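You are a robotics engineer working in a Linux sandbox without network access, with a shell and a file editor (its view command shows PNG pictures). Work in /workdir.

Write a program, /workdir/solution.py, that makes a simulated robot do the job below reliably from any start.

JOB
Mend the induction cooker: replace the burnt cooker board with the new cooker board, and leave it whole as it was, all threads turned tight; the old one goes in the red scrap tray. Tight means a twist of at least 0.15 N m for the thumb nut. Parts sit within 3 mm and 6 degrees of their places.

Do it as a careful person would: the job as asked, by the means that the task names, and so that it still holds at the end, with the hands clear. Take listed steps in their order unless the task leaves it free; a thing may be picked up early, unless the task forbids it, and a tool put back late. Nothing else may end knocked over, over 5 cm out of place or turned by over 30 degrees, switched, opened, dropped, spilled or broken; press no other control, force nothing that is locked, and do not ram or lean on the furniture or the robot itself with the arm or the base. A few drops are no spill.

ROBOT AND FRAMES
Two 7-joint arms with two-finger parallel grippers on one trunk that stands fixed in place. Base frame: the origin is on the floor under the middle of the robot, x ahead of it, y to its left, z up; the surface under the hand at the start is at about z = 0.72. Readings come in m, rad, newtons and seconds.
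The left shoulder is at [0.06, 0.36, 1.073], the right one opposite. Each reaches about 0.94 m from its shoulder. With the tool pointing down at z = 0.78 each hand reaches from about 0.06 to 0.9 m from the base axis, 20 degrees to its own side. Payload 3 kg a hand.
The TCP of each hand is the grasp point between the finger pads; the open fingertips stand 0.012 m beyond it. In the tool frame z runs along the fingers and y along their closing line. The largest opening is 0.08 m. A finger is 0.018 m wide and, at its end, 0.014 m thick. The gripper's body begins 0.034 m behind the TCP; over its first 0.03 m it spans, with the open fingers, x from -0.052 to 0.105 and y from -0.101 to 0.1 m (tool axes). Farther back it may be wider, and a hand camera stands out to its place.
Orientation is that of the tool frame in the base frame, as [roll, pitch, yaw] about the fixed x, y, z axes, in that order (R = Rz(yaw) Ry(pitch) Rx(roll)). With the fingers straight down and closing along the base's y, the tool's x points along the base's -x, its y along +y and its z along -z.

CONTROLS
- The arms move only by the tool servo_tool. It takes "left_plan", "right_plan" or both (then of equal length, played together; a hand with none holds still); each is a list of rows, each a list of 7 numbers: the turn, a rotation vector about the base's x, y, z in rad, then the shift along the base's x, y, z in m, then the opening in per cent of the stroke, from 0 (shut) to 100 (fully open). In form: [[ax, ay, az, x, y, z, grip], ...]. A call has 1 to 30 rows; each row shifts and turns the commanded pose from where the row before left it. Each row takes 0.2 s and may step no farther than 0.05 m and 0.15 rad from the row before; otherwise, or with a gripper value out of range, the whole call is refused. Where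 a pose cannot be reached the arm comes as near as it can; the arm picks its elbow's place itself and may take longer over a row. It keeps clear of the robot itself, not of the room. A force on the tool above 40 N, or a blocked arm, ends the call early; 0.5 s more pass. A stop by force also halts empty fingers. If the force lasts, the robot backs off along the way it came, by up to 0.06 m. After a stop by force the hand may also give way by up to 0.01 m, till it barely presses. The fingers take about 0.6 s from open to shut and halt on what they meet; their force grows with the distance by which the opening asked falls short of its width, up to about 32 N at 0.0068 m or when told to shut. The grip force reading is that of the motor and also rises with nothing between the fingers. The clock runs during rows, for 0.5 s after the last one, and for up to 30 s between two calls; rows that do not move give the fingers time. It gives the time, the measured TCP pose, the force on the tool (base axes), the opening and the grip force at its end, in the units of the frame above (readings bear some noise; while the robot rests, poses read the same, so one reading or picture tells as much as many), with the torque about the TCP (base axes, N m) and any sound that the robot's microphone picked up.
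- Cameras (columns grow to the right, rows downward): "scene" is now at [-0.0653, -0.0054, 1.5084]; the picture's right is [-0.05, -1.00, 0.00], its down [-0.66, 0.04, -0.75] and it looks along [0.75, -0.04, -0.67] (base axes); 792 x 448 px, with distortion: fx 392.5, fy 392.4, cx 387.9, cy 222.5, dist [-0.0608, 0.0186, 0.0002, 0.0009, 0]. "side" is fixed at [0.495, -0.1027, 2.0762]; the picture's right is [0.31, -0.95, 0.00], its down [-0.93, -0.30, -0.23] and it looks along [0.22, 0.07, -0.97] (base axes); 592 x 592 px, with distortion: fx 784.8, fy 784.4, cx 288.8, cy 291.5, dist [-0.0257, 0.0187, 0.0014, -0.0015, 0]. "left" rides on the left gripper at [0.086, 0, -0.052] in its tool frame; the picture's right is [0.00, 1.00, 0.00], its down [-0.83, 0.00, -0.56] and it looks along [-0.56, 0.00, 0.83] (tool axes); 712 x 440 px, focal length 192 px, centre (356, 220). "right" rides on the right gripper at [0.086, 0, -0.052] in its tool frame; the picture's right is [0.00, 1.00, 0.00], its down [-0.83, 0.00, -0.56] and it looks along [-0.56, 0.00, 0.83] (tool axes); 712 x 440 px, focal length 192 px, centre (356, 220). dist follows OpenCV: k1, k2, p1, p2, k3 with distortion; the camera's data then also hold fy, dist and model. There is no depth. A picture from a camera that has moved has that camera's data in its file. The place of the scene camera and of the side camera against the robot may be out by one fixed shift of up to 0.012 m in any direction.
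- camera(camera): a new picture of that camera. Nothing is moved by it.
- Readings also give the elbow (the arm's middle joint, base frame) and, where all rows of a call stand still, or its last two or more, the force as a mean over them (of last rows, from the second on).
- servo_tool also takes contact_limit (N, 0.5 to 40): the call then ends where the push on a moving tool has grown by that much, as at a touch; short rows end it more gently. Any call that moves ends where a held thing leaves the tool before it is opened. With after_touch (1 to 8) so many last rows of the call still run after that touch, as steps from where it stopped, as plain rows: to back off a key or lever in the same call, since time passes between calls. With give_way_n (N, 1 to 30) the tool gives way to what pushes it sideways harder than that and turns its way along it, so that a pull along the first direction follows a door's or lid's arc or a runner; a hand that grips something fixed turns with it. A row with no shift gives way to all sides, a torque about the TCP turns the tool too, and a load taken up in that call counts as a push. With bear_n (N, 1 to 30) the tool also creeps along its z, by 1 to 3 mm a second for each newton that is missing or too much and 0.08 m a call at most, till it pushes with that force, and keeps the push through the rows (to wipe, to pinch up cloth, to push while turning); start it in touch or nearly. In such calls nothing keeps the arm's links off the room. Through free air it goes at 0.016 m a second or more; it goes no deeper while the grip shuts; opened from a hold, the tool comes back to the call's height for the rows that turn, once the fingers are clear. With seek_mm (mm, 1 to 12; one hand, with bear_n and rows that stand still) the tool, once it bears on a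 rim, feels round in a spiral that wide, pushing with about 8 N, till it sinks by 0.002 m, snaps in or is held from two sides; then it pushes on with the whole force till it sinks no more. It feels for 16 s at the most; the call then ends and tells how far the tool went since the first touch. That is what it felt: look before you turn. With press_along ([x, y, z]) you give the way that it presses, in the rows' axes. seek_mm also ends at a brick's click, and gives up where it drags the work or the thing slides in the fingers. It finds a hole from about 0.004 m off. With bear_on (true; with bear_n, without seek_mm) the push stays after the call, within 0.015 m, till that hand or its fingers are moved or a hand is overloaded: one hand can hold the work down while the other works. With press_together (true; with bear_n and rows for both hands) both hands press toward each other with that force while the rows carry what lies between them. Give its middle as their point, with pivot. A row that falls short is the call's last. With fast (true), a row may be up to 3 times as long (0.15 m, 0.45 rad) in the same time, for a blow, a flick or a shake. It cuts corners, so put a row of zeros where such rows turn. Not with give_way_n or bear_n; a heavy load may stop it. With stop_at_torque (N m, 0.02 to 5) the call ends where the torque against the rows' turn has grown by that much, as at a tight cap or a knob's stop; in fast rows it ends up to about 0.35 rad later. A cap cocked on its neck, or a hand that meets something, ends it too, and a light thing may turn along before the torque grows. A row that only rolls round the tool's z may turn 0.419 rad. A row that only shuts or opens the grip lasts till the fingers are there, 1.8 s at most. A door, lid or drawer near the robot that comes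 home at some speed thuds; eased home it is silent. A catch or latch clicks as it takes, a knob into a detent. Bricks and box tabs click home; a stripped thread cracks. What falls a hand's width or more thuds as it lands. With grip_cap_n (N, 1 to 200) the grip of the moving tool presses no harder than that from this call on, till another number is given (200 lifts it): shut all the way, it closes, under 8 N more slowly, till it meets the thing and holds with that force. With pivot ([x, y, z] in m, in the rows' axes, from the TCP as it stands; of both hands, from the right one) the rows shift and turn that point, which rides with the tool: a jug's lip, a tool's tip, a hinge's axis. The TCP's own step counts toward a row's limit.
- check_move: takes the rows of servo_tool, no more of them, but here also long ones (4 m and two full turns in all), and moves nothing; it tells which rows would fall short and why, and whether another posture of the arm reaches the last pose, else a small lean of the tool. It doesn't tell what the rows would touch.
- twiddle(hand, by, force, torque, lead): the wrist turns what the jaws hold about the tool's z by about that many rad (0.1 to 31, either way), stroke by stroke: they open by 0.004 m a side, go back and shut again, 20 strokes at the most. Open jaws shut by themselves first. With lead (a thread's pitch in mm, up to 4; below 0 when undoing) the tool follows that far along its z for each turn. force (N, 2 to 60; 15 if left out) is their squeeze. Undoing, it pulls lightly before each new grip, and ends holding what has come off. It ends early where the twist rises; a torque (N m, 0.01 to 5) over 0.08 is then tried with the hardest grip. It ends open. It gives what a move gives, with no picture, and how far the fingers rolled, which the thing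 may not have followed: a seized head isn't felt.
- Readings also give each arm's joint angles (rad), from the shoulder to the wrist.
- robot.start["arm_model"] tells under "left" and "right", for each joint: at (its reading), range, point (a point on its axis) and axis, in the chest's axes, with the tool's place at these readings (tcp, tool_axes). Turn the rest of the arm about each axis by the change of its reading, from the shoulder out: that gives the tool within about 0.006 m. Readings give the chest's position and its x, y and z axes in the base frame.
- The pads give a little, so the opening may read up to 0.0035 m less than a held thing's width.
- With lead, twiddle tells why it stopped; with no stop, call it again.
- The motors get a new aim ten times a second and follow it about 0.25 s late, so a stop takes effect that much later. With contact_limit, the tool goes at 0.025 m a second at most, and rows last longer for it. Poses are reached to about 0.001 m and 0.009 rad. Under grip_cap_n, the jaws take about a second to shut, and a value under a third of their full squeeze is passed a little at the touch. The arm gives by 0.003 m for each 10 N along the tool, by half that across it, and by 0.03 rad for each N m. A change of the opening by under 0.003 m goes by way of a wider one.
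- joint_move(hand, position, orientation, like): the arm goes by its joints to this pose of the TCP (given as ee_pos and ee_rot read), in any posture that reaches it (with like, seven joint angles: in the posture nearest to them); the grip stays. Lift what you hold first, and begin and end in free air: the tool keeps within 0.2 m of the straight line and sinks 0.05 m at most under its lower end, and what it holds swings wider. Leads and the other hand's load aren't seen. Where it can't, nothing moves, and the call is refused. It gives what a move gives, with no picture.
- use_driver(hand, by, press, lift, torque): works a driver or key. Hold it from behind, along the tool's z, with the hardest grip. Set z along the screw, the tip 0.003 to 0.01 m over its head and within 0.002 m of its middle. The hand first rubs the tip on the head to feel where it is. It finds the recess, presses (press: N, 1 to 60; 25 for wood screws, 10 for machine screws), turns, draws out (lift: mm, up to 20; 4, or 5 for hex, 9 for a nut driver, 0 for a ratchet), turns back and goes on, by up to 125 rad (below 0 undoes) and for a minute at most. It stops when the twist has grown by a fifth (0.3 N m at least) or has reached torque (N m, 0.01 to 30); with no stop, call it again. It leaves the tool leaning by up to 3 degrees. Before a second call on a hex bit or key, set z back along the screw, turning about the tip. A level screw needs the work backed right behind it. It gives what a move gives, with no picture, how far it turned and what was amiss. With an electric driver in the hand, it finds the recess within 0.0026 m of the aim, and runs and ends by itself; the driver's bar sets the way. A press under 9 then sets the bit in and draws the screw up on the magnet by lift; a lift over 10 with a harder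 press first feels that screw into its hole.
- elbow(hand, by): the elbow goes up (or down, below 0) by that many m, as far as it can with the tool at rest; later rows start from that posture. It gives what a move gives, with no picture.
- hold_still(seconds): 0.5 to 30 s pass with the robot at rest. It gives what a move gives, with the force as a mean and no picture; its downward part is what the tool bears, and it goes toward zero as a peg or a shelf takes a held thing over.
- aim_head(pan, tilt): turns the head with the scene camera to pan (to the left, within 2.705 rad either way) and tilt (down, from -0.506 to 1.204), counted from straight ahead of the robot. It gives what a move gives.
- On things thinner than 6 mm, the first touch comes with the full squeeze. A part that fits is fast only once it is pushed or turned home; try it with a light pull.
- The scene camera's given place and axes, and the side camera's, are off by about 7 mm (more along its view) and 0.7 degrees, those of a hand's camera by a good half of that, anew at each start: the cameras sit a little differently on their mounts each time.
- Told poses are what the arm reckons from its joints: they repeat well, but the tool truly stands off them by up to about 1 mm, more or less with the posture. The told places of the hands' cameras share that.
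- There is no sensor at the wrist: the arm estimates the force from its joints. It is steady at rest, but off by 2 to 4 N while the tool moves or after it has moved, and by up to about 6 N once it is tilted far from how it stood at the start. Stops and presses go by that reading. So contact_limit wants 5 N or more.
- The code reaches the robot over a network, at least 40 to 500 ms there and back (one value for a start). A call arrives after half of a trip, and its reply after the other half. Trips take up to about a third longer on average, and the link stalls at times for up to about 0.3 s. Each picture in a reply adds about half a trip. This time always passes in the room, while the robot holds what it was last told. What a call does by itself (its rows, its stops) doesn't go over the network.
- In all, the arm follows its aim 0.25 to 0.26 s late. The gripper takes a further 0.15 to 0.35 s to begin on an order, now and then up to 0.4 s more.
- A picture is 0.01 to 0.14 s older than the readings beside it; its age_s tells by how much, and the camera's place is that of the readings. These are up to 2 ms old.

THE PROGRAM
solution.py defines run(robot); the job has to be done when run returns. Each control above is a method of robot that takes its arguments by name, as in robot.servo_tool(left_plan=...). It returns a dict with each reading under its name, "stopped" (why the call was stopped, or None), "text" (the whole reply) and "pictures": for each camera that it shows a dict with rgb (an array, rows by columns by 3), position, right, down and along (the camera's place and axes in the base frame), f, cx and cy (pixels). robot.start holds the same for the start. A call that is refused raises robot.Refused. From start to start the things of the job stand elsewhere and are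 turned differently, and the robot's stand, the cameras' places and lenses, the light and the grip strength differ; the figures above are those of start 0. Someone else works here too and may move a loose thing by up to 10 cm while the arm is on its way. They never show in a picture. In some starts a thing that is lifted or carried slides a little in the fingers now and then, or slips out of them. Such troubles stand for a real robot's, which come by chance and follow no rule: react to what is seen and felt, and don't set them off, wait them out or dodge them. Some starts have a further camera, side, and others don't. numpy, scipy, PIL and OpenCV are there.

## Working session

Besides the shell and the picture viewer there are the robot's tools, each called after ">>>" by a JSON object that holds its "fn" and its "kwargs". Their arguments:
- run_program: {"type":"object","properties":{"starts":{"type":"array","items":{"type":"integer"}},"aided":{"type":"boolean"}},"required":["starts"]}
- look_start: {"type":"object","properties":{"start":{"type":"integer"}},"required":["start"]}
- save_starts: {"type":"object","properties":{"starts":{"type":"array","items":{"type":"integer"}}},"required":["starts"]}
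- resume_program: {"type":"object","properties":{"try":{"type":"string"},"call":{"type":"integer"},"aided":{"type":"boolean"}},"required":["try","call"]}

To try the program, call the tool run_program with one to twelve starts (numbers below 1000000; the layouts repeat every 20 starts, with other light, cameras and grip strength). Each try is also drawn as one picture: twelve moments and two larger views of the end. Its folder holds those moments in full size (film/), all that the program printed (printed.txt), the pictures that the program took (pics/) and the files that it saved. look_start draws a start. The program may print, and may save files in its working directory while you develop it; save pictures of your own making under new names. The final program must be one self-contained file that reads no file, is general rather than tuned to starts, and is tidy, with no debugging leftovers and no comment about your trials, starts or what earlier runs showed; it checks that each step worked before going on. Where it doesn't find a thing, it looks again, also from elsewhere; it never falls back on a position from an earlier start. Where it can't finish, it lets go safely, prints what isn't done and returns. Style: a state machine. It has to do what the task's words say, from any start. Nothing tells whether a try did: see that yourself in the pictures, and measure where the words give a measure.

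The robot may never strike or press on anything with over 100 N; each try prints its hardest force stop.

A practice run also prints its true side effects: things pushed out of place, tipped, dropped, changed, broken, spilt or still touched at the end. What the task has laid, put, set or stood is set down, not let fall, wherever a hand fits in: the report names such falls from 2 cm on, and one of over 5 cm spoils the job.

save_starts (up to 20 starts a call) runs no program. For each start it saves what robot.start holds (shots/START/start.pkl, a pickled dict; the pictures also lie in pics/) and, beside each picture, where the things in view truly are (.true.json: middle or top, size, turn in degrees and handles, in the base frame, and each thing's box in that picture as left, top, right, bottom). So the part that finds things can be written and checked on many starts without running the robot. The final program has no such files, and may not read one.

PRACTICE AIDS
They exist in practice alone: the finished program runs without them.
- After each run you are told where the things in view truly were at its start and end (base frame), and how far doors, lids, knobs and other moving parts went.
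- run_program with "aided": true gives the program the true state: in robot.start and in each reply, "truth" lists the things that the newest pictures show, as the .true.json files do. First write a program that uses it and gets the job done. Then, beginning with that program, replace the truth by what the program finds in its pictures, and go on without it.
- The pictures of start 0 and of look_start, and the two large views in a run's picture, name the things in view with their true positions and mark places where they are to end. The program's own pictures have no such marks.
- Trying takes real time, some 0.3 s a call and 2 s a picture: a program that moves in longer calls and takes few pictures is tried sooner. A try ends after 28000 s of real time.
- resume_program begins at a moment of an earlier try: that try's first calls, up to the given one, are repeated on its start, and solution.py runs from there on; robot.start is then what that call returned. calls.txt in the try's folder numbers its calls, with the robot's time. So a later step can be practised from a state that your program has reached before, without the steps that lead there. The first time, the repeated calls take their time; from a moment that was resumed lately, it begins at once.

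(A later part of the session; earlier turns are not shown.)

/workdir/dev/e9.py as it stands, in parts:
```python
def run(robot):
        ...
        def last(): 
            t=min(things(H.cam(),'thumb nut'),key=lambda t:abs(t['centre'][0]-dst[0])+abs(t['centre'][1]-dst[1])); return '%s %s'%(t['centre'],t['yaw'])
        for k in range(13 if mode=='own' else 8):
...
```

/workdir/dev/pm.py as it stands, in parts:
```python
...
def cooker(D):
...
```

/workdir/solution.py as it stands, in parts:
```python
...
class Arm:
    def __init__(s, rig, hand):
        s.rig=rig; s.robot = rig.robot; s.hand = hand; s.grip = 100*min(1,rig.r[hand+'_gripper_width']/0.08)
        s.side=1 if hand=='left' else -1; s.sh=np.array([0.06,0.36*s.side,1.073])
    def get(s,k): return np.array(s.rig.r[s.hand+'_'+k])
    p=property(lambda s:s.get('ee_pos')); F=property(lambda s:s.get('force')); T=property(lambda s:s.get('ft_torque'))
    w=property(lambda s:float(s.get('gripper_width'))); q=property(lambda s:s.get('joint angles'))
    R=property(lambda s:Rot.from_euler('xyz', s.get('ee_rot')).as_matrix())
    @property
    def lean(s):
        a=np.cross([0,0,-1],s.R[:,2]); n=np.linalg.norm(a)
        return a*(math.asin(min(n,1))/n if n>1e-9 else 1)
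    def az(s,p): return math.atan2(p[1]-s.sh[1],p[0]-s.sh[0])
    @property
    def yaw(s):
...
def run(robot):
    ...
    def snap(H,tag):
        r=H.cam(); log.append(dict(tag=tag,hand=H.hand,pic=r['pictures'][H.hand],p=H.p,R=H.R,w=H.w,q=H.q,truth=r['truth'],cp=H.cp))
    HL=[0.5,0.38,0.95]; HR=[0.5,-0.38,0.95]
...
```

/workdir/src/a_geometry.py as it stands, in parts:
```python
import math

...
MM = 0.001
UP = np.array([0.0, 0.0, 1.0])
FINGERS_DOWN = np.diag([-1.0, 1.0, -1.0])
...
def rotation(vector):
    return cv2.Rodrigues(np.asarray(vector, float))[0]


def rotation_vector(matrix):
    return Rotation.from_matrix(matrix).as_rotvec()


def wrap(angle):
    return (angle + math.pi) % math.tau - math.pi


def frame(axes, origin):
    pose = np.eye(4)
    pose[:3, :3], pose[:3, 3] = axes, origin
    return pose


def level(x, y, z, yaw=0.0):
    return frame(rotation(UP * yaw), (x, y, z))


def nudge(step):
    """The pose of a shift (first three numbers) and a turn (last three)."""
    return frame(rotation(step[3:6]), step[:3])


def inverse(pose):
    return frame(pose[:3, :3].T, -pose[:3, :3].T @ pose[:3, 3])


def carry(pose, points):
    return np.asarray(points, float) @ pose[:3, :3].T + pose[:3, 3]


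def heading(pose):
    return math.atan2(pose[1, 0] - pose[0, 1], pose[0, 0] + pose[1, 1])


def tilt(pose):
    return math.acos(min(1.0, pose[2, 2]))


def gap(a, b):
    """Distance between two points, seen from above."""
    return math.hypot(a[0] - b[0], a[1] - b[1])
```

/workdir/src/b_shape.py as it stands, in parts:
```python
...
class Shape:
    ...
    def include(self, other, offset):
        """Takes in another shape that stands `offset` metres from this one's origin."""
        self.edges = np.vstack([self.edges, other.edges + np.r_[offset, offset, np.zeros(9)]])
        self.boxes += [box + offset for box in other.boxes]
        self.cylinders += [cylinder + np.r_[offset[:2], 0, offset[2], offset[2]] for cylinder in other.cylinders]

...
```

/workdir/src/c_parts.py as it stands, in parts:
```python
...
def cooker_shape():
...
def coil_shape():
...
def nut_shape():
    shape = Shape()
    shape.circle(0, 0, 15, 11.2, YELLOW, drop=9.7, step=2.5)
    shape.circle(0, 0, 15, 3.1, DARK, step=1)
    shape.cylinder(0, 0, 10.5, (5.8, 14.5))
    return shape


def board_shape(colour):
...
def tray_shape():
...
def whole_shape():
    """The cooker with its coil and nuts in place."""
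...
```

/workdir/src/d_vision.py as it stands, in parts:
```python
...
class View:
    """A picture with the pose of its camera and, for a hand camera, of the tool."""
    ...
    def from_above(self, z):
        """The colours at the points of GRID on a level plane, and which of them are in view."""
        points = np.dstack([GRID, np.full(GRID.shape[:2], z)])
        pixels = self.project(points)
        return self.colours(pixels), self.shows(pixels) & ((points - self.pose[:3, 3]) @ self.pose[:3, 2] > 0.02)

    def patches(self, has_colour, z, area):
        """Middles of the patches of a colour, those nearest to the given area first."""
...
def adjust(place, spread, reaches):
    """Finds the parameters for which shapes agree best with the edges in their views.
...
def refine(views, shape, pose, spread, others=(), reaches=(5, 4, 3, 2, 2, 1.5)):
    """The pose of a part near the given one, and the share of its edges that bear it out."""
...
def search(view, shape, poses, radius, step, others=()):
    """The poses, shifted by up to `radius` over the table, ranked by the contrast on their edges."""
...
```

View /workdir/dev/a.png

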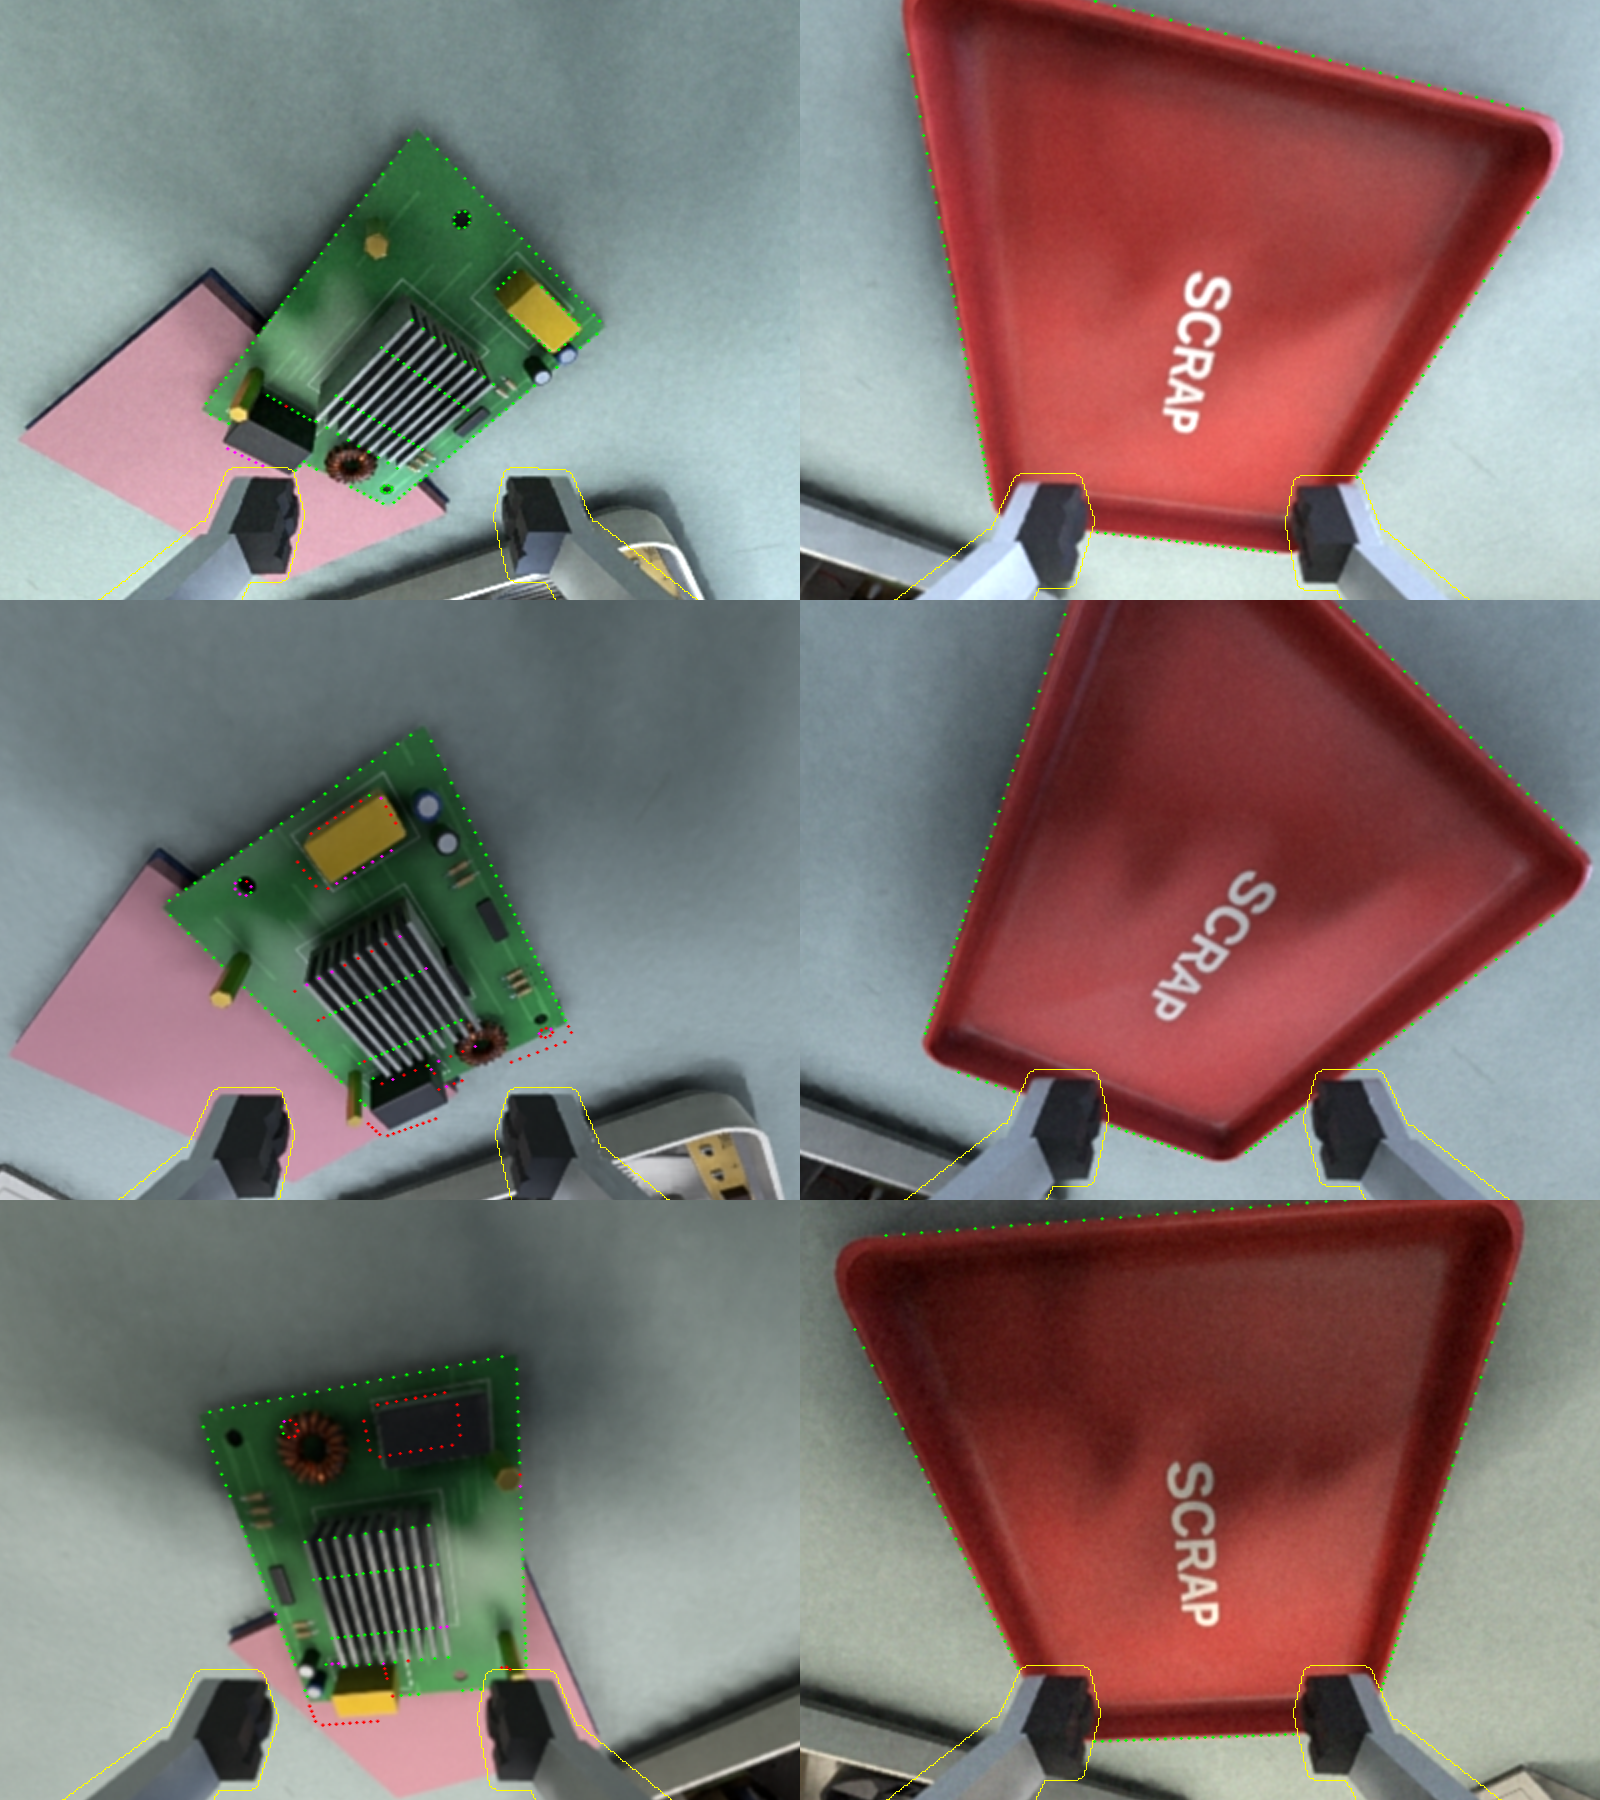

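```bash
cd /workdir; python - <<'E'
s=open('src/a_geometry.py').read()
s=s.replace('''def gap(a, b):''','''def raised(pose, height):
    return level(0, 0, height) @ pose


def pose_of(aim):
    """The tool pose of an aim: x, y, z, a yaw that is not wrapped, and a lean about x and y."""
    return frame(rotation((aim[4], aim[5], 0)) @ rotation(UP * aim[3]) @ FINGERS_DOWN, aim[:3])


def aim_of(pose, near_yaw):
    axis = np.cross(-UP, pose[:3, 2])
    lean = axis / np.sinc(math.asin(min(1.0, np.linalg.norm(axis))) / math.pi)
    yaw = heading(rotation(-lean) @ pose[:3, :3] @ FINGERS_DOWN)
    return np.r_[pose[:3, 3], near_yaw + wrap(yaw - near_yaw), lean[:2]]


def gap(a, b):''')
open('src/a_geometry.py','w').write(s)
E
cat > src/e_part.py <<'E'

# ------------------------------------------------------------------- parts

TABLE = 0.72
ON_TABLE = np.array([10 * MM, 10 * MM, 0.5 * MM, 0.002, 0.002, 0.1])  # how far a pose may be off
ANY_WAY = np.array([10 * MM, 10 * MM, 10 * MM, 0.1, 0.1, 0.1])
UPRIGHT = np.array([10 * MM, 10 * MM, 3 * MM, 0, 0, 0])
LIKELY, SURE = 0.5, 0.72  # shares of a part's visible edges that are found


def is_copper(r, g, b):
    return (r > 1.5 * g) & (g > 1.15 * b)


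def is_green(r, g, b):
    return (g > 1.25 * r) & (g > 1.25 * b)


def is_red(r, g, b):
    return (r > 1.65 * g) & (b > 0.87 * g)


def is_brass(r, g, b):
    return (r > 0.95 * g) & (r < 1.8 * g) & (g > 1.4 * b)


def is_grey(r, g, b):
    return (r > 0.9 * g) & (r < 1.15 * g) & (b < r)


@dataclass(eq=False)
class Part:
    """A thing of the job: how it looks, how it is held and where it was last seen."""

    name: str
    shape: Shape
    radius: float
    has_colour: Callable
    area: float  # of that colour, from above
    spread: np.ndarray
    look_alikes: tuple = ()  # turns after which it looks much the same
    grip_height: float = 0.0
    grip_width: float = 0.0
    grip_turns: tuple = (0.0,)
    pose: np.ndarray = None
    in_hand: np.ndarray = None

    @property
    def place(self):
        return self.pose[:3, 3]

    def hold(self, turn):
        """The pose of the gripping tool in the part's frame."""
        return pose_of((0, 0, self.grip_height, turn, 0, 0))

    def guesses(self, view, others, anywhere):
        """Groups of poses to try: the last one, those near it, then those at patches of its colour."""
        turning = self.spread[5] > 0
        if self.pose is not None:
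            yield [self.pose]
            near = [self.pose @ level(0, 0, 0, yaw) for yaw in ((-0.1, -0.05, 0, 0.05, 0.1) if turning else (0,))]
            yield search(view, self.shape, near, 12 * MM, 1.5 * MM, others)[:2]
        for z in (TABLE + 5 * MM, TABLE + 35 * MM) if anywhere else ():
            z = TABLE if self.spread is ON_TABLE else z
            for x, y in view.patches(self.has_colour, z + 12 * MM, self.area)[:8]:
                rough = [level(x, y, z)]
                if turning:
                    around = [level(x, y, z, yaw) for yaw in np.radians(range(-180, 180, 8))]
                    rough = search(view, self.shape, around, 48 * MM, 6 * MM, others)[:2]
                for pose in rough:
                    near = [pose @ level(0, 0, dz * self.spread[2], yaw)
                            for dz in (-0.6, 0.6) for yaw in ((-0.06, 0, 0.06) if turning else (0,))]
                    yield search(view, self.shape, near, 9 * MM, 1.5 * MM, others)[:2]

    def find(self, view, others=(), anywhere=True):
        """Takes the part's pose from a picture; tells whether it was recognised."""
        def best_of(best, guesses):
            fits = [refine([view], self.shape, guess, self.spread, others) for guess in guesses]
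            return max([best] + [fit for fit in fits if not self.is_taken(fit[0], others)], key=lambda fit: fit[1])

        best = None, 0.7 * LIKELY
        for tried, guesses in enumerate(self.guesses(view, others, anywhere)):
            best = best_of(best, guesses)
            if best[1] > SURE:
                break
        if best[0] is not None and (tried or self.pose is None):
            tilts = [(0, 0, 0, x, y, 0) for x, y in ((0.1, 0), (-0.1, 0), (0, 0.1), (0, -0.1))]
            best = best_of(best, [best[0] @ nudge(step) for step in tilts if self.spread is ANY_WAY])
            best = best_of(best, [best[0] @ level(0, 0, 0, yaw) for yaw in self.look_alikes if anywhere])
        if best[1] > LIKELY:
            self.pose = best[0]
        return best[1] > LIKELY

    def is_taken(self, pose, others):
        """Whether a twin of this part is known to be there."""
        return any(shape is self.shape and gap(pose[:3, 3], other[:3, 3]) < self.radius for shape, other in others)

E
cat > src/f_arm.py <<'E'

# -------------------------------------------------------------------- arms

HAND_CAMERA = frame(np.column_stack([(0, 1, 0), (-0.8269, 0, -0.5624), (-0.5624, 0, 0.8269)]), (0.0865, 0, -0.0517))
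REACH = 0.785  # from above the shoulder, with the fingers straight down
WRIST_LENGTH = 0.207
FULL_OPENING = 0.08
EASY_TWIST = 2.1  # to either side of the wrist's easiest yaw
STROKE = 4.0
TRAVEL_Z = TABLE + 0.1


class Setback(Exception):
    """A step did not work as it should."""


class Arm:
    def __init__(self, robot, name):
        self.robot, self.name = robot, name
        self.side = 1 if name == "left" else -1
        self.shoulder = np.array([0.06, 0.36 * self.side])
        self.mount = np.eye(4)
        self.read(robot.start)
        self.aim, self.opening = self.measured, self.width

    def read(self, reply):
        def reading(name):
            return np.array(reply[f"{self.name}_{name}"], float)

        self.pose = frame(Rotation.from_euler("xyz", reading("ee_rot")).as_matrix(), reading("ee_pos"))
        self.measured = aim_of(self.pose, self.bearing(self.pose[:3, 3]) + self.side * reading("joint angles")[6])
        self.width = float(reading("gripper_width"))
        self.twist = reading("ft_torque")[2]

    def look(self):
        picture = self.robot.camera(camera=self.name)["pictures"][self.name]
        return View(picture, self.mount, HAND_CAMERA, self.width)

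    def bearing(self, point):
        return math.atan2(point[1] - self.shoulder[1], point[0] - self.shoulder[0])

    def within_reach(self, point):
        """The nearest place, seen from above, that the fingers reach straight down."""
        return self.shoulder + (point[:2] - self.shoulder) * min(1.0, REACH / gap(point, self.shoulder))

    def easy_yaw(self, point):
        return self.bearing(point) - 0.25 * self.side

    def stroke_yaws(self, point):
        """The clockwise and the anticlockwise end of a stroke of the wrist."""
        return self.bearing(point) - 0.6 * self.side + np.array([-0.5, 0.5]) * STROKE

    def aim_for(self, pose):
        """The aim for a tool pose, leaning outward as far as the reach demands."""
        aim = aim_of(pose, self.easy_yaw(pose[:3, 3]))
        bearing = self.bearing(aim)
        outward = np.array([math.sin(bearing), -math.cos(bearing)])
        needed = math.asin(np.clip((gap(aim, self.shoulder) - REACH - 5 * MM) / WRIST_LENGTH, -1, 0.6))
        aim[4:] += outward * max(0.0, needed - aim[4:] @ outward)
        return aim

    def strain(self, pose):
        return abs(self.aim_for(pose)[3] - self.easy_yaw(pose[:3, 3]))

    def rows(self, aim=None, opening=None, pace=0.04, turn=0.14):
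        """The rows that lead in a straight line from the last aim to this one."""
        start = self.aim
        self.aim = start if aim is None else np.array(aim, float)
        self.opening = self.opening if opening is None else min(opening, FULL_OPENING)
        change = self.aim - start
        count = math.ceil(max(np.linalg.norm(change[:3]) / pace,
                              (abs(change[3]) + np.linalg.norm(change[4:])) / turn, 0.5) - 1e-6)
        poses = [pose_of(start + change * k / count) for k in range(count + 1)]
        return [[*rotation_vector(b[:3, :3] @ a[:3, :3].T), *(change[:3] / count), 100 * self.opening / FULL_OPENING]
                for a, b in zip(poses, poses[1:])]

    def play(self, rows, **limits):
        """Tells whether one of the limits ended the move. Any other stop is a setback."""
        for first in range(0, len(rows), 30):
            plan = {f"{self.name}_plan": np.array(rows[first:first + 30]).tolist()}
            reply = self.robot.servo_tool(**plan, **limits)
            self.read(reply)
            if reply["stopped"]:
                self.aim = self.measured
                if "asked" not in reply["stopped"]:
                    raise Setback(reply["stopped"].split(";")[0])
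                return True
        if np.linalg.norm(self.aim[:3] - self.measured[:3]) > 10 * MM:
            self.aim = self.measured
            raise Setback(f"the {self.name} arm fell short of its aim")
        return False

    def changed(self, dz=0.0, yaw=None):
        """The present aim, higher by dz and, if given, with another yaw."""
        return np.r_[self.aim[:2], self.aim[2] + dz, self.aim[3] if yaw is None else yaw, self.aim[4:]]

    def rise(self, dz, pace=0.02, **limits):
        return self.play(self.rows(self.changed(dz), pace=pace), **limits)

    def set_jaws(self, opening):
        self.play(self.rows(opening=opening))

    def travel(self, aim, height=TRAVEL_Z, opening=None, pace=0.04):
        """Goes up to the height, over to the place and, if the aim is lower, down to it."""
        rows = self.rows(self.changed(height - self.aim[2]), pace=pace / 2) if self.aim[2] < height - MM else []
        rows += self.rows(np.r_[aim[:2], max(aim[2], height), aim[3:]], opening, pace)
        self.play(rows + (self.rows(aim, pace=pace / 2) if aim[2] < height else []))

    def hover(self, point, z, yaw=None, opening=None):
        place = self.within_reach(point)
        self.travel(np.r_[place, z, self.bearing(place) if yaw is None else yaw, 0, 0], opening=opening)

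    def park(self):
        aim = np.array([0.52, 0.38 * self.side, TABLE + 0.24, 0, 0, 0])
        if not np.allclose(aim, self.aim):
            self.travel(aim)

    def steered(self, view, pose):
        """The aim that takes the tool from where it was in the view to the pose."""
        return self.aim + aim_of(pose, self.aim[3]) - aim_of(view.tool, self.aim[3])

    def descend(self, aim):
        """A short move near things, which must not touch any."""
        if self.play(self.rows(aim, pace=3 * MM, turn=0.05), contact_limit=9):
            raise Setback("the hand met something on its way down")

    def touch_down(self, depth):
        return self.rise(-depth, pace=0.7 * MM, contact_limit=6)

E
cat > src/g_job.py <<'E'

# --------------------------------------------------------------------- job

CARRY_Z = TABLE + 64 * MM  # underside of a carried part, clear of all on the cooker
PITCH = 1 * MM
ADVANCE = PITCH * STROKE / math.tau
TIGHT = 0.25  # N m, with a margin over the 0.15 asked for
JAW_ROOM = 14 * MM
TRIES = 6


class State(Enum):
    SURVEY = "find the cooker"
    DRAW_NEAR = "draw the cooker within reach"
    UNDO_NUT = "take off the thumb nuts"
    LIFT_COIL = "lift out the coil"
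    SCRAP_BOARD = "put the burnt board in the tray"
    TURN_BOARD = "lay the new board ready"
    SEAT_BOARD = "seat the new board"
    SEAT_COIL = "put the coil back"
    START_NUT = "put the thumb nuts back"
    TIGHTEN_NUT = "turn the thumb nuts tight"
    PUT_BACK = "slide the cooker back to its place"
    DONE = "done"


class Job:
    def __init__(self, robot):
        self.robot = robot
        self.arms = Arm(robot, "right"), Arm(robot, "left")
        self.calibrated = set()
        across = (math.pi / 2, -math.pi / 2)
        board = dict(radius=0.085, spread=ANY_WAY, look_alikes=(math.pi,),
                     grip_height=20 * MM, grip_width=40 * MM, grip_turns=across)
        self.cooker = Part("cooker", cooker_shape(), 0.18, is_grey, 0.04, ON_TABLE)
        self.tray = Part("tray", tray_shape(), 0.12, is_red, 0.03, ON_TABLE)
        self.coil = Part("coil", coil_shape(), 0.11, is_copper, 0.014, ANY_WAY, tuple(np.radians(range(60, 360, 60))),
                         21.5 * MM, 25.5 * MM, (0.0, *across))
        self.burnt = Part("burnt board", board_shape(BROWN), has_colour=is_brass, area=0.005, **board)
        self.board = Part("new board", board_shape(GREEN), has_colour=is_green, area=0.009, **board)
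        shape = nut_shape()
        self.nuts = [Part("thumb nut", shape, 0.011, is_brass, 0.0005, UPRIGHT, (), 16.5 * MM, 21 * MM) for _ in STUDS]
        self.parts = [self.cooker, self.tray, self.coil, self.burnt, self.board, *self.nuts]
        self.seats = {self.coil: COIL_SEAT, self.burnt: BOARD_SEAT, self.board: BOARD_SEAT,
                      **dict(zip(self.nuts, NUT_SEATS))}
        self.mounted = {self.coil, self.burnt, *self.nuts}  # parts that move with the cooker
        self.to_undo, self.to_fit = list(self.nuts), self.nuts[::-1]
        self.home = None  # where the cooker stood
        self.load = None  # arm, part and the pose from which it was taken

    # -- seeing

    def others(self, part):
        return [(other.shape, other.pose) for other in self.parts if other is not part and other.pose is not None]

    def seat(self, part):
        return self.cooker.pose @ level(*self.seats[part])

    def sees(self, view, part, anywhere=True):
        before = part.pose
        found = part.find(view, self.others(part), anywhere)
        if found and part is self.cooker:
            part.pose = level(*part.place, heading(part.pose))
            for rider in self.mounted:
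                rider.pose = part.pose @ inverse(before) @ rider.pose
        return found

    def vantages(self, arm, part):
        """Places from which to look for a part, the most promising first."""
        if part.pose is not None:
            yield part.place, TABLE + 0.12, None
            yield part.place, TABLE + 0.21, None
            yield part.place, TABLE + 0.15, arm.bearing(part.place) - 1.5 * arm.side
        for x, y in ((0.76, 0.28), (0.6, 0.3), (0.62, 0.05), (0.76, 0.0), (0.76, 0.45), (0.6, 0.45)):
            yield np.array([x, y * arm.side]), TABLE + 0.19, None

    def locate(self, arm, part):
        """Looks for a part from one place after another; returns the view that shows it."""
        for point, z, yaw in self.vantages(arm, part):
            arm.hover(point, z, yaw)
            view = arm.look()
            if self.sees(view, part):
                return view
        raise Setback(f"the {part.name} is not to be seen")

    def arm_for(self, point):
        """The arm nearer to a point, ready for work, with the other one out of the way."""
        arm, other = sorted(self.arms, key=lambda arm: gap(point, arm.shoulder) + 0.03 * arm.side)
        return self.engage(arm)

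    def engage(self, arm):
        for other in self.arms:
            if other is not arm:
                other.park()
        if arm not in self.calibrated:
            self.calibrate(arm)
        return arm

    def calibrate(self, arm):
        """Finds how the hand camera sits on its mount, from views all round the cooker."""
        shape = cooker_shape()
        for part in self.mounted - {self.burnt}:
            shape.include(part.shape, self.seats[part])
        middle, views = self.cooker.place - (0.03, 0, 0), []
        for aside, twist in ((0.11, 0.0), (0, -1.2), (0, 0.0), (0, 1.2), (0, 2.4)):
            point = middle + (0, aside * arm.side, 0)
            arm.hover(point, TABLE + 0.11, arm.bearing(point) - twist * arm.side, FULL_OPENING)
            views.append(arm.look())
        self.sees(views[2], self.cooker)
        start = level(*self.cooker.place[:2], TABLE, heading(self.cooker.pose))

        def place(values):
            return [(view, view.told @ nudge(values[:6]), shape, start @ nudge(values[6:]), ()) for view in views]

        spread = [4 * MM] * 3 + [0.005] * 3 + [10 * MM, 10 * MM, 0, 0, 0, 0.05]
        values, counts = adjust(place, spread, (12, 10, 8, 6, 4, 3, 2, 2, 1.5))
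        if np.any(counts[:, 1] < LIKELY * counts[:, 0]):
            raise Setback(f"the views of the {arm.name} camera do not agree")
        arm.mount = nudge(values[:6])
        self.calibrated.add(arm)
        self.sees(arm.look(), self.cooker)

    def free_spot(self, arm, part, room, wish):
        """The bare place on the table nearest to the wished one that has so much room around it."""
        arm.park()
        colours, shown = arm.look().from_above(TABLE)
        colours = cv2.GaussianBlur(colours, (0, 0), 1.0) + 4.0
        own_side = np.linalg.norm(GRID - (0.7, 0.35 * arm.side), axis=2) < 0.25
        ratios = np.log(colours / np.median(colours[shown & own_side], axis=0))
        bare = shown & (np.ptp(ratios, axis=2) < 0.3) & (ratios.mean(2) > -0.75)
        local = carry(inverse(self.cooker.pose), np.dstack([GRID, np.zeros(shown.shape)]))
        bare &= np.any(np.abs(local[..., :2]) > COOKER_HALF + 0.165 - min(room, 0.16) - 0.075, axis=2)
        for other in self.parts[1:]:
            if other is not part and other.pose is not None:
                bare &= np.linalg.norm(GRID - other.place[:2], axis=2) > other.radius
        clearance = CELL * cv2.distanceTransform(np.uint8(bare), cv2.DIST_L2, 5)
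        usable = (clearance > room) & (np.linalg.norm(GRID - arm.shoulder, axis=2) < REACH - 0.03)
        usable &= (GRID[..., 1] - self.cooker.place[1]) * arm.side > 0
        if not usable.any():
            raise Setback(f"there is no room to set the {part.name} down")
        spots = GRID[usable]
        return spots[np.linalg.norm(spots - wish[:2], axis=1).argmin()]

    # -- handling

    def grip_turn(self, arm, part, goal=None):
        """The first way to grip a part that suits the wrist here and at the goal, if any does."""
        for turn in part.grip_turns:
            if all(arm.strain(pose @ part.hold(turn)) < EASY_TWIST for pose in (part.pose, goal) if pose is not None):
                return turn
        return None

    def pick(self, arm, part, turn):
        """Grips a part that was just seen and lifts it."""
        opening = part.grip_width + JAW_ROOM
        for _ in range(4):
            expected = part.pose
            above = arm.aim_for(raised(part.pose @ part.hold(turn), 26 * MM))
            arm.travel(above, opening=opening)
            view = arm.look()
            if not self.sees(view, part):
                self.locate(arm, part)
            elif np.linalg.norm(part.place - expected[:3, 3]) < 6 * MM:
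                break
        else:
            raise Setback(f"the {part.name} does not stay in one place")
        grasp = arm.steered(view, pose_of(arm.aim_for(part.pose @ part.hold(turn))))
        arm.play(arm.rows(np.r_[grasp[:2], arm.aim[2] - 4 * MM, grasp[3:]]))
        arm.descend(grasp)
        arm.set_jaws(0)
        if abs(arm.width - part.grip_width) > 3 * MM:
            raise Setback(f"the fingers missed the {part.name}")
        self.lift(arm, part)

    def lift(self, arm, part):
        self.mounted.discard(part)
        part.in_hand = inverse(arm.pose) @ part.pose
        self.load = arm, part, part.pose
        arm.rise(15 * MM, pace=2 * MM)
        self.check_hold(arm, part, arm.look())

    def check_hold(self, arm, part, view):
        """Measures how a part lies in the fingers."""
        part.pose = view.tool @ part.in_hand
        if arm.width < 0.6 * part.grip_width or not self.sees(view, part, anywhere=False):
            raise Setback(f"the {part.name} is not in the fingers as it should be")
        part.in_hand = inverse(view.tool) @ part.pose

    def bring(self, arm, part, goal):
        """Carries the held part to above the goal."""
        above = arm.aim_for(raised(goal, CARRY_Z - goal[2, 3]) @ inverse(part.in_hand))
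        arm.travel(above, above[2], pace=0.025)

    def line_up(self, arm, part, goal, height):
        """Steers the held part to a height straight above goal(view), by sight."""
        for step in range(6):
            view = arm.look()
            self.check_hold(arm, part, view)
            target = raised(goal(view), height)
            rim = part.radius * np.array([(1, 0, 0), (0, 1, 0), (-1, 0, 0), (0, -1, 0)])
            miss = carry(target, rim) - carry(part.pose, rim)
            if np.linalg.norm(miss[:, :2], axis=1).max() < (0.35 + 0.1 * step) * MM and np.abs(miss).max() < 1.5 * MM:
                return
            aim = arm.steered(view, target @ inverse(part.in_hand))
            if arm.aim[2] - aim[2] > 3 * MM:
                arm.play(arm.rows(np.r_[aim[:2], arm.aim[2], aim[3:]], pace=0.01))
            arm.descend(aim)

    def rest_height(self, arm, part, goal):
        """Lowers the held part till it touches; tells how far above the goal it is then."""
        part.pose = arm.pose @ part.in_hand
        arm.touch_down(part.place[2] - goal[2, 3] + 5 * MM)
        part.pose = arm.pose @ part.in_hand
        return part.place[2] - goal[2, 3]

    def release(self, arm, part):
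        arm.set_jaws(part.grip_width + JAW_ROOM)
        self.load = None
        arm.rise(30 * MM, pace=6 * MM)

    def set_down(self, arm, part, goal):
        """Puts the held part on a flat place and makes sure that it stays there."""
        self.bring(arm, part, goal)
        self.check_hold(arm, part, arm.look())
        aim = arm.aim_for(raised(goal, 6 * MM) @ inverse(part.in_hand))
        aim[2] += part.radius * tilt(pose_of(aim) @ part.in_hand)
        arm.play(arm.rows(np.r_[aim[:2], arm.aim[2], aim[3:]]))
        arm.descend(aim)
        if self.rest_height(arm, part, goal) > aim[2] - pose_of(aim)[2, 3] + 5 * MM + part.radius * tilt(part.pose):
            raise Setback(f"something is in the way of the {part.name}")
        self.release(arm, part)
        if not self.sees(arm.look(), part):
            self.locate(arm, part)

    def seat_by_sight(self, part):
        def goal(view):
            if not self.sees(view, self.cooker, anywhere=False):
                raise Setback("the cooker is not where it was")
            return self.seat(part)
        return goal

    def insert(self, arm, part, entry):
        """Lowers the held part onto its pins or studs, whose tips are just under `entry`."""
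        self.bring(arm, part, self.seat(part))
        for _ in range(5):
            self.line_up(arm, part, self.seat_by_sight(part), entry)
            height = self.rest_height(arm, part, self.seat(part))
            if height < 2 * MM:
                break
            arm.rise(entry - height, pace=2 * MM)
        else:
            raise Setback(f"the {part.name} does not go into its seat")
        self.release(arm, part)
        if not self.is_seated(arm, part):
            raise Setback(f"the {part.name} does not lie in its seat")
        self.mounted.add(part)

    def is_seated(self, arm, part):
        view = self.locate(arm, part)
        if not self.sees(view, self.cooker):
            return False
        error = inverse(self.seat(part)) @ part.pose
        return np.linalg.norm(error[:3, 3]) < 2.5 * MM and np.linalg.norm(rotation_vector(error[:3, :3])) < 0.035

    def slide_cooker(self, distance_left):
        """Moves the cooker along its own length by the front wall till distance_left() is small."""
        arm = self.engage(self.arms[0])
        for _ in range(4):
            self.locate(arm, self.cooker)
            distance = distance_left()
            if abs(distance) < 6 * MM:
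                return
            grasp = arm.aim_for(self.cooker.pose @ pose_of((*FRONT_WALL[:2], 34.5 * MM, math.pi / 2, 0, 0)))
            arm.travel(grasp + np.r_[UP * 20 * MM, 0, 0, 0], opening=18 * MM)
            arm.descend(grasp)
            arm.set_jaws(0)
            if not 1 * MM < arm.width < 6 * MM:
                raise Setback("the fingers missed the cooker's wall")
            shift = np.r_[self.cooker.pose[:3, 0], 0, 0, 0]
            slack = math.copysign(2.5 * MM, distance)
            arm.play(arm.rows(grasp + (distance + slack) * shift, pace=4 * MM) + arm.rows(grasp + distance * shift))
            for part in (self.cooker, *self.mounted):
                part.pose = level(*(distance * shift[:3])) @ part.pose
            arm.set_jaws(18 * MM)
        raise Setback("the cooker does not follow the hand")

    # -- threads

    def centre_on(self, arm, nut, height=0.0):
        """Looks at a nut on its stud, centres the open jaws on it and tells how far it is undone."""
        view = arm.look()
        if not self.sees(view, self.cooker, anywhere=False):
            raise Setback("the cooker is not where it was")
        seat = self.seat(nut)
        guess = raised(seat, np.clip(nut.place[2] - seat[2, 3], 0, 7 * MM))
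        nut.pose, share = refine([view], nut.shape, guess, (0.1 * MM, 0.1 * MM, 5 * MM, 0, 0, 0), self.others(nut))
        if share < LIKELY:
            self.mounted.discard(nut)
            raise Setback("the thumb nut is not on its stud")
        grasp = np.r_[nut.place + UP * (nut.grip_height + height), arm.aim[3], 0, 0]
        arm.descend(np.r_[arm.steered(view, pose_of(grasp))[:3], grasp[3:]])
        return nut.place[2] - seat[2, 3]

    def approach_nut(self, arm, nut, yaw):
        """Brings the open jaws around a nut on its stud; tells how far it is undone."""
        above = np.r_[nut.place + UP * (nut.grip_height + 18 * MM), yaw, 0, 0]
        arm.travel(above, opening=nut.grip_width + 9 * MM)
        self.centre_on(arm, nut, 18 * MM)
        arm.descend(arm.changed(-18 * MM))
        return self.centre_on(arm, nut)

    def regrip(self, arm, nut, yaw, dz):
        """Opens the jaws a little and turns them back round the nut."""
        arm.play(arm.rows(opening=nut.grip_width + 8 * MM) + arm.rows(arm.changed(dz, yaw), turn=0.41))

    def comes_free(self, arm):
        """Pulls lightly at the gripped nut. A nut on its thread holds the hand back."""
        z = arm.measured[2]
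        arm.rise(2.6 * MM, pace=1.3 * MM)
        free = arm.measured[2] - z > 1.7 * MM
        if not free:
            arm.rise(-2.6 * MM)
        return free

    def unscrew(self, arm, nut):
        start, end = arm.stroke_yaws(nut.place)
        undone = self.approach_nut(arm, nut, start)
        for stroke in range(1, 20):
            arm.play(arm.rows(opening=0) + arm.rows(arm.changed(ADVANCE, end), turn=0.41))
            undone += ADVANCE
            nut.pose = raised(nut.pose, ADVANCE)
            if undone > 3 * MM and self.comes_free(arm):
                nut.pose = level(*arm.pose[:3, 3] - UP * nut.grip_height, end)
                return self.lift(arm, nut)
            self.regrip(arm, nut, start, 0.0)
            if stroke % 3 == 0:
                undone = self.centre_on(arm, nut)
        raise Setback("the thumb nut does not come off")

    def start_thread(self, arm, nut):
        """Sets the held nut on its stud and turns it till the thread has taken."""
        end, start = arm.stroke_yaws(self.seat(nut)[:3, 3])
        on_seat = self.seat_by_sight(nut)

        def goal(view):
            return frame(nut.pose[:3, :3], on_seat(view)[:3, 3])

        self.bring(arm, nut, level(*self.seat(nut)[:3, 3], start) @ frame(FINGERS_DOWN @ nut.in_hand[:3, :3], (0, 0, 0)))
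        for _ in range(4):
            self.line_up(arm, nut, goal, 11 * MM)
            self.rest_height(arm, nut, self.seat(nut))
            arm.play(arm.rows(arm.changed(-ADVANCE, end), turn=0.3), stop_at_torque=0.3)
            if not self.comes_free(arm):
                nut.pose = raised(self.seat(nut), 5.5 * MM)
                self.load = None
                self.mounted.add(nut)
                return self.regrip(arm, nut, start, 0.0)
            arm.play(arm.rows(arm.changed(3 * MM)) + arm.rows(arm.changed(0.0, start), turn=0.3))
        raise Setback("the thumb nut does not take on its thread")

    def holds_twist(self, arm):
        """Turns the nut on in small steps; tells whether it stands against the twist twice running."""
        arm.set_jaws(0)
        last = 0.0
        for _ in range(12):
            arm.play(arm.rows(arm.changed(0.0, arm.aim[3] - 0.04), turn=0.02))
            if min(last, arm.twist) > TIGHT:
                return True
            last = arm.twist
        return False

    def tighten(self, arm, nut):
        end, start = arm.stroke_yaws(nut.place)
        if gap(arm.aim, nut.place) > 3 * MM or abs(arm.aim[3] - start) > 0.1:
            self.approach_nut(arm, nut, start)
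        resisted = False
        for stroke in range(20):
            if stroke % 3 == 0 or resisted or undone < 0.5 * MM:
                undone = self.centre_on(arm, nut)
            if resisted or undone < -0.3 * MM or stroke > 11:
                if undone < 1.5 * MM and self.holds_twist(arm):
                    return self.release(arm, nut)
            z = arm.measured[2]
            resisted = arm.play(arm.rows(opening=0) + arm.rows(arm.changed(-ADVANCE, end), turn=0.3), stop_at_torque=0.3)
            undone -= ADVANCE
            nut.pose = raised(nut.pose, -ADVANCE)
            self.regrip(arm, nut, start, max(z - ADVANCE, self.seat(nut)[2, 3] + nut.grip_height) - arm.measured[2])
        raise Setback("the thumb nut does not get tight")

    # -- states: each does its step, checks it and names the next

    def survey(self):
        whole = Part("cooker", whole_shape(), 0.18, is_copper, 0.014, ANY_WAY)
        for arm in self.arms:
            arm.park()
        for arm in self.arms:
            for point, z, yaw in self.vantages(arm, whole):
                arm.hover(point * (1, 0.5), z, yaw)
                if whole.find(arm.look()):
                    self.home = self.cooker.pose = level(*whole.place[:2], TABLE, heading(whole.pose))
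                    for part in self.mounted:
                        part.pose = self.seat(part)
                    self.engage(arm)
                    return State.DRAW_NEAR
            arm.park()
        raise Setback("the cooker is not to be seen")

    def draw_near(self):
        def too_far():
            x, y, _ = self.seat(self.board)[:3, 3]
            limit = min(arm.shoulder[0] + math.sqrt((REACH - 6 * MM) ** 2 - (y - arm.shoulder[1]) ** 2) for arm in self.arms)
            return min(0.0, limit - x)

        self.slide_cooker(too_far)
        return State.UNDO_NUT

    def undo_nut(self):
        nut = self.to_undo[0]
        arm = self.arm_for(self.seat(nut)[:3, 3])
        spot = self.free_spot(arm, nut, 0.04, self.cooker.place + (-0.05, 0.2 * arm.side, 0))
        if nut in self.mounted:
            self.locate(arm, self.cooker)
            self.unscrew(arm, nut)
        else:
            self.locate(arm, nut)
            nut.pose = level(*nut.place)
            self.pick(arm, nut, 0.0)
        self.set_down(arm, nut, level(*spot, TABLE))
        self.to_undo.pop(0)
        return State.UNDO_NUT if self.to_undo else State.LIFT_COIL

    def lift_coil(self):
        arm = self.engage(self.arms[1])
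        spot = self.free_spot(arm, self.coil, 0.115, self.cooker.place + (-0.03, 0.36, 0))
        self.locate(arm, self.coil)
        self.pick(arm, self.coil, self.grip_turn(arm, self.coil))
        self.set_down(arm, self.coil, level(*spot, TABLE))
        return State.SCRAP_BOARD

    def in_tray(self, arm):
        """The pose for the burnt board: along the tray, in its middle or a little nearer."""
        middle = self.tray.place[:2]
        nearer = arm.within_reach(middle) - middle
        yaw = wrap(2 * heading(self.tray.pose)) / 2
        return level(*(middle + nearer * min(1.0, 15 * MM / (np.linalg.norm(nearer) + 1e-9))), TABLE + 4 * MM, yaw)

    def scrap_board(self):
        arm = self.engage(self.arms[1])
        self.locate(arm, self.tray)
        self.locate(arm, self.burnt)
        turn = self.grip_turn(arm, self.burnt, self.in_tray(arm))
        self.pick(arm, self.burnt, self.grip_turn(arm, self.burnt) if turn is None else turn)
        for _ in range(3):
            goal = self.in_tray(arm)
            self.bring(arm, self.burnt, goal)
            view = arm.look()
            self.check_hold(arm, self.burnt, view)
            if not self.sees(view, self.tray):
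                raise Setback("the tray is not where it was")
            if gap(goal[:3, 3], self.in_tray(arm)[:3, 3]) < 8 * MM:
                break
        self.set_down(arm, self.burnt, self.in_tray(arm))
        if gap(self.burnt.place, self.tray.place) > 0.04 or self.burnt.place[2] > TABLE + 9 * MM:
            raise Setback("the burnt board does not lie in the tray")
        return State.SEAT_BOARD

    def turn_board(self):
        arm = self.engage(self.arms[0])
        spot = self.free_spot(arm, self.board, 0.095, self.cooker.place + (0, -0.3, 0))
        self.locate(arm, self.board)
        turn = self.grip_turn(arm, self.board)
        self.pick(arm, self.board, turn)
        wanted = min(self.board.grip_turns, key=lambda turn: arm.strain(self.seat(self.board) @ self.board.hold(turn)))
        goal = min((level(*spot, TABLE, yaw) for yaw in np.radians(range(0, 360, 10))),
                   key=lambda pose: max(arm.strain(pose @ self.board.hold(way)) for way in (turn, wanted)))
        self.set_down(arm, self.board, goal)
        return State.SEAT_BOARD

    def seat_board(self):
        arm = self.engage(self.arms[0])
        self.locate(arm, self.cooker)
        self.locate(arm, self.board)
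        turn = self.grip_turn(arm, self.board, self.seat(self.board))
        if turn is None or gap(self.board.place, arm.shoulder) > REACH + 15 * MM:
            return State.TURN_BOARD
        self.pick(arm, self.board, turn)
        self.insert(arm, self.board, 14 * MM)
        return State.SEAT_COIL

    def seat_coil(self):
        arm = self.engage(self.arms[1])
        self.locate(arm, self.cooker)
        self.locate(arm, self.coil)
        self.pick(arm, self.coil, self.grip_turn(arm, self.coil, self.seat(self.coil)))
        self.insert(arm, self.coil, 17 * MM)
        return State.START_NUT

    def start_nut(self):
        nut = self.to_fit[0]
        arm = self.arm_for(self.seat(nut)[:3, 3])
        self.locate(arm, nut)
        nut.pose = level(*nut.place)
        self.pick(arm, nut, 0.0)
        self.start_thread(arm, nut)
        return State.TIGHTEN_NUT

    def tighten_nut(self):
        nut = self.to_fit[0]
        if nut not in self.mounted:
            return State.START_NUT
        self.tighten(self.arm_for(nut.place), nut)
        self.to_fit.pop(0)
        return State.START_NUT if self.to_fit else State.PUT_BACK

    def put_back(self):
        self.slide_cooker(lambda: (self.home[:3, 3] - self.cooker.place) @ self.cooker.pose[:3, 0])
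        return State.DONE

    # -- running

    def let_go(self):
        """Leaves the hands empty: a part that is still held goes back to where it was taken from."""
        if self.load:
            arm, part, origin = self.load
            self.load = None
            part.pose = arm.pose @ part.in_hand
            if arm.width < 0.6 * part.grip_width:
                part.pose = level(*part.place[:2], TABLE, heading(part.pose))
            else:
                self.bring(arm, part, origin)
                self.rest_height(arm, part, origin)
        for arm in self.arms:
            if arm.aim[2] < TRAVEL_Z:
                arm.set_jaws(max(arm.opening, arm.width + 10 * MM))
                arm.rise(TRAVEL_Z - arm.aim[2], pace=0.01)

    def run(self):
        state, setbacks = State.SURVEY, 0
        while state is not State.DONE and setbacks < TRIES:
            try:
                if setbacks:
                    self.let_go()
                state, setbacks = getattr(self, state.name.lower())(), 0
            except (Setback, self.robot.Refused) as trouble:
                setbacks += 1
                print(f"While trying to {state.value}: {trouble}")
        with suppress(Setback, self.robot.Refused):
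            self.let_go()
        for arm in self.arms:
            with suppress(Setback, self.robot.Refused):
                arm.park()
        left = [later.value for later in list(State)[list(State).index(state):-1]]
        print("Not done: " + "; ".join(left) if left else "The cooker is mended.")


def run(robot):
    Job(robot).run()
E
sed -i 's/^import math$/import math\nfrom contextlib import suppress\nfrom dataclasses import dataclass\nfrom enum import Enum\nfrom typing import Callable/' src/a_geometry.py
cat > dev/dbg.py <<'E'

# ===== dev instrumentation =====
import pickle as _pk, time as _tm, functools as _ft
_L={'t':0,'n':0,'truth':[],'views':[],'pic':None}
def _ps(P): return 'None' if P is None else '(%.1f %.1f %.1f y%.2f t%.2f)'%(*(P[:3,3]*1e3),math.degrees(heading(P)),math.degrees(tilt(P)))
_LOG=open('dbg.txt','w')
def _log(*a): print('%6.1f #%d'%(_L['t'],_L['n']),*a,file=_LOG,flush=True)
class _R:
    def __init__(s,r): s.r=r; s.start=r.start; s.Refused=r.Refused
    def __getattr__(s,k):
        def f(**kw):
            r=getattr(s.r,k)(**kw); _L['n']+=1
            if 't' in r: _L['t']=r['t']
            if k=='camera': _L['truth']=r.get('truth',[]); _L['pic']=_L['n']
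            else:
                h='left' if 'left_plan' in kw else 'right'
                ex=[l for l in r['text'].split('\n') if l and not l.startswith(('left','right','chest','head','t:'))]
                _log('   .',h[0],len(kw.get(h+'_plan',[])),[round(x*1e3,1) for x in r[h+'_ee_pos']],'F',r[h+'_force'],'Tz',r[h+'_ft_torque'][2],'w',r[h+'_gripper_width'],*[e[:150] for e in ex])
            return r
        return f
_TN={'cooker':'opened induction cooker','tray':'red scrap tray','coil':'heating coil','burnt board':'burnt cooker board','new board':'new cooker board','thumb nut':'thumb nut'}
def _truth(part):
    c=[t for t in _L['truth'] if t['name']==_TN[part.name]]
    if not c or part.pose is None: return ''
    t=min(c,key=lambda t:gap(t['centre'],part.place)); return 'true(%d %d %d y%d t%d)'%(t['centre'][0]*1e3+.5,math.floor(t['centre'][1]*1e3+.5),t['foot_top_z'][0]*1e3+.5,(t['yaw']+270)%360-180,t['tilt'])
_find=Part.find
def _f(self,view,others=(),anywhere=True):
    t=_tm.time(); g=self.pose; ok=_find(self,view,others,anywhere)
    sh=refine([view],self.shape,self.pose,self.spread,others,(1.5,))[1] if self.pose is not None else 0
    _log('  find',self.name,ok,_ps(self.pose),'%.2f'%sh,_truth(self),'%.1fs'%(_tm.time()-t))
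    _L['views'].append(dict(n=_L['pic'],part=self.name,mount=inverse(view.told)@view.pose,w=view.opening,guess=g,pose=self.pose,ok=ok,share=sh,anywhere=anywhere,others=[(_L['names'].get(id(s)),p) for s,p in others]))
    return ok
Part.find=_f
def _wrap(name):
    f=getattr(Job,name)
    def g(self,*a,**k):
        _log('>',name,*[getattr(x,'name','') for x in a]); r=f(self,*a,**k)
        if r is not None and not isinstance(r,View): _log('<',name,r,_truth(a[1]) if len(a)>1 and isinstance(a[1],Part) else '')
        if name=='calibrate': M=a[0].mount; _log('  mount',(M[:3,3]*1e3).round(1),(rotation_vector(M[:3,:3])*1e3).round(1))
        return r
    setattr(Job,name,g)
for _n in [s.name.lower() for s in State][:-1]+'calibrate free_spot pick line_up rest_height set_down insert is_seated centre_on comes_free holds_twist let_go'.split(): _wrap(_n)
_print=print
def print(*a,**k):
    _print(*a,**k)
    if 'file' not in k: _log('!!!',*a); _print('   at t=%.0f call %d'%(_L['t'],_L['n']))
def run(robot):
    j=Job(_R(robot)); _L['names']={id(p.shape):p.name for p in j.parts}
    try: j.run()
    finally: _pk.dump(_L['views'],open('views.pkl','wb'))
E
cat > dev/mk.sh <<'E'
#!/bin/bash
cd /workdir; cat src/*.py > dev/clean.py
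if [ "$1" = clean ]; then cp dev/clean.py solution.py; else cat dev/clean.py dev/dbg.py $1 > solution.py; fi
python -m py_compile solution.py && wc -l solution.py
E
chmod +x dev/mk.sh; dev/mk.sh
```

```text
1267 solution.py
```

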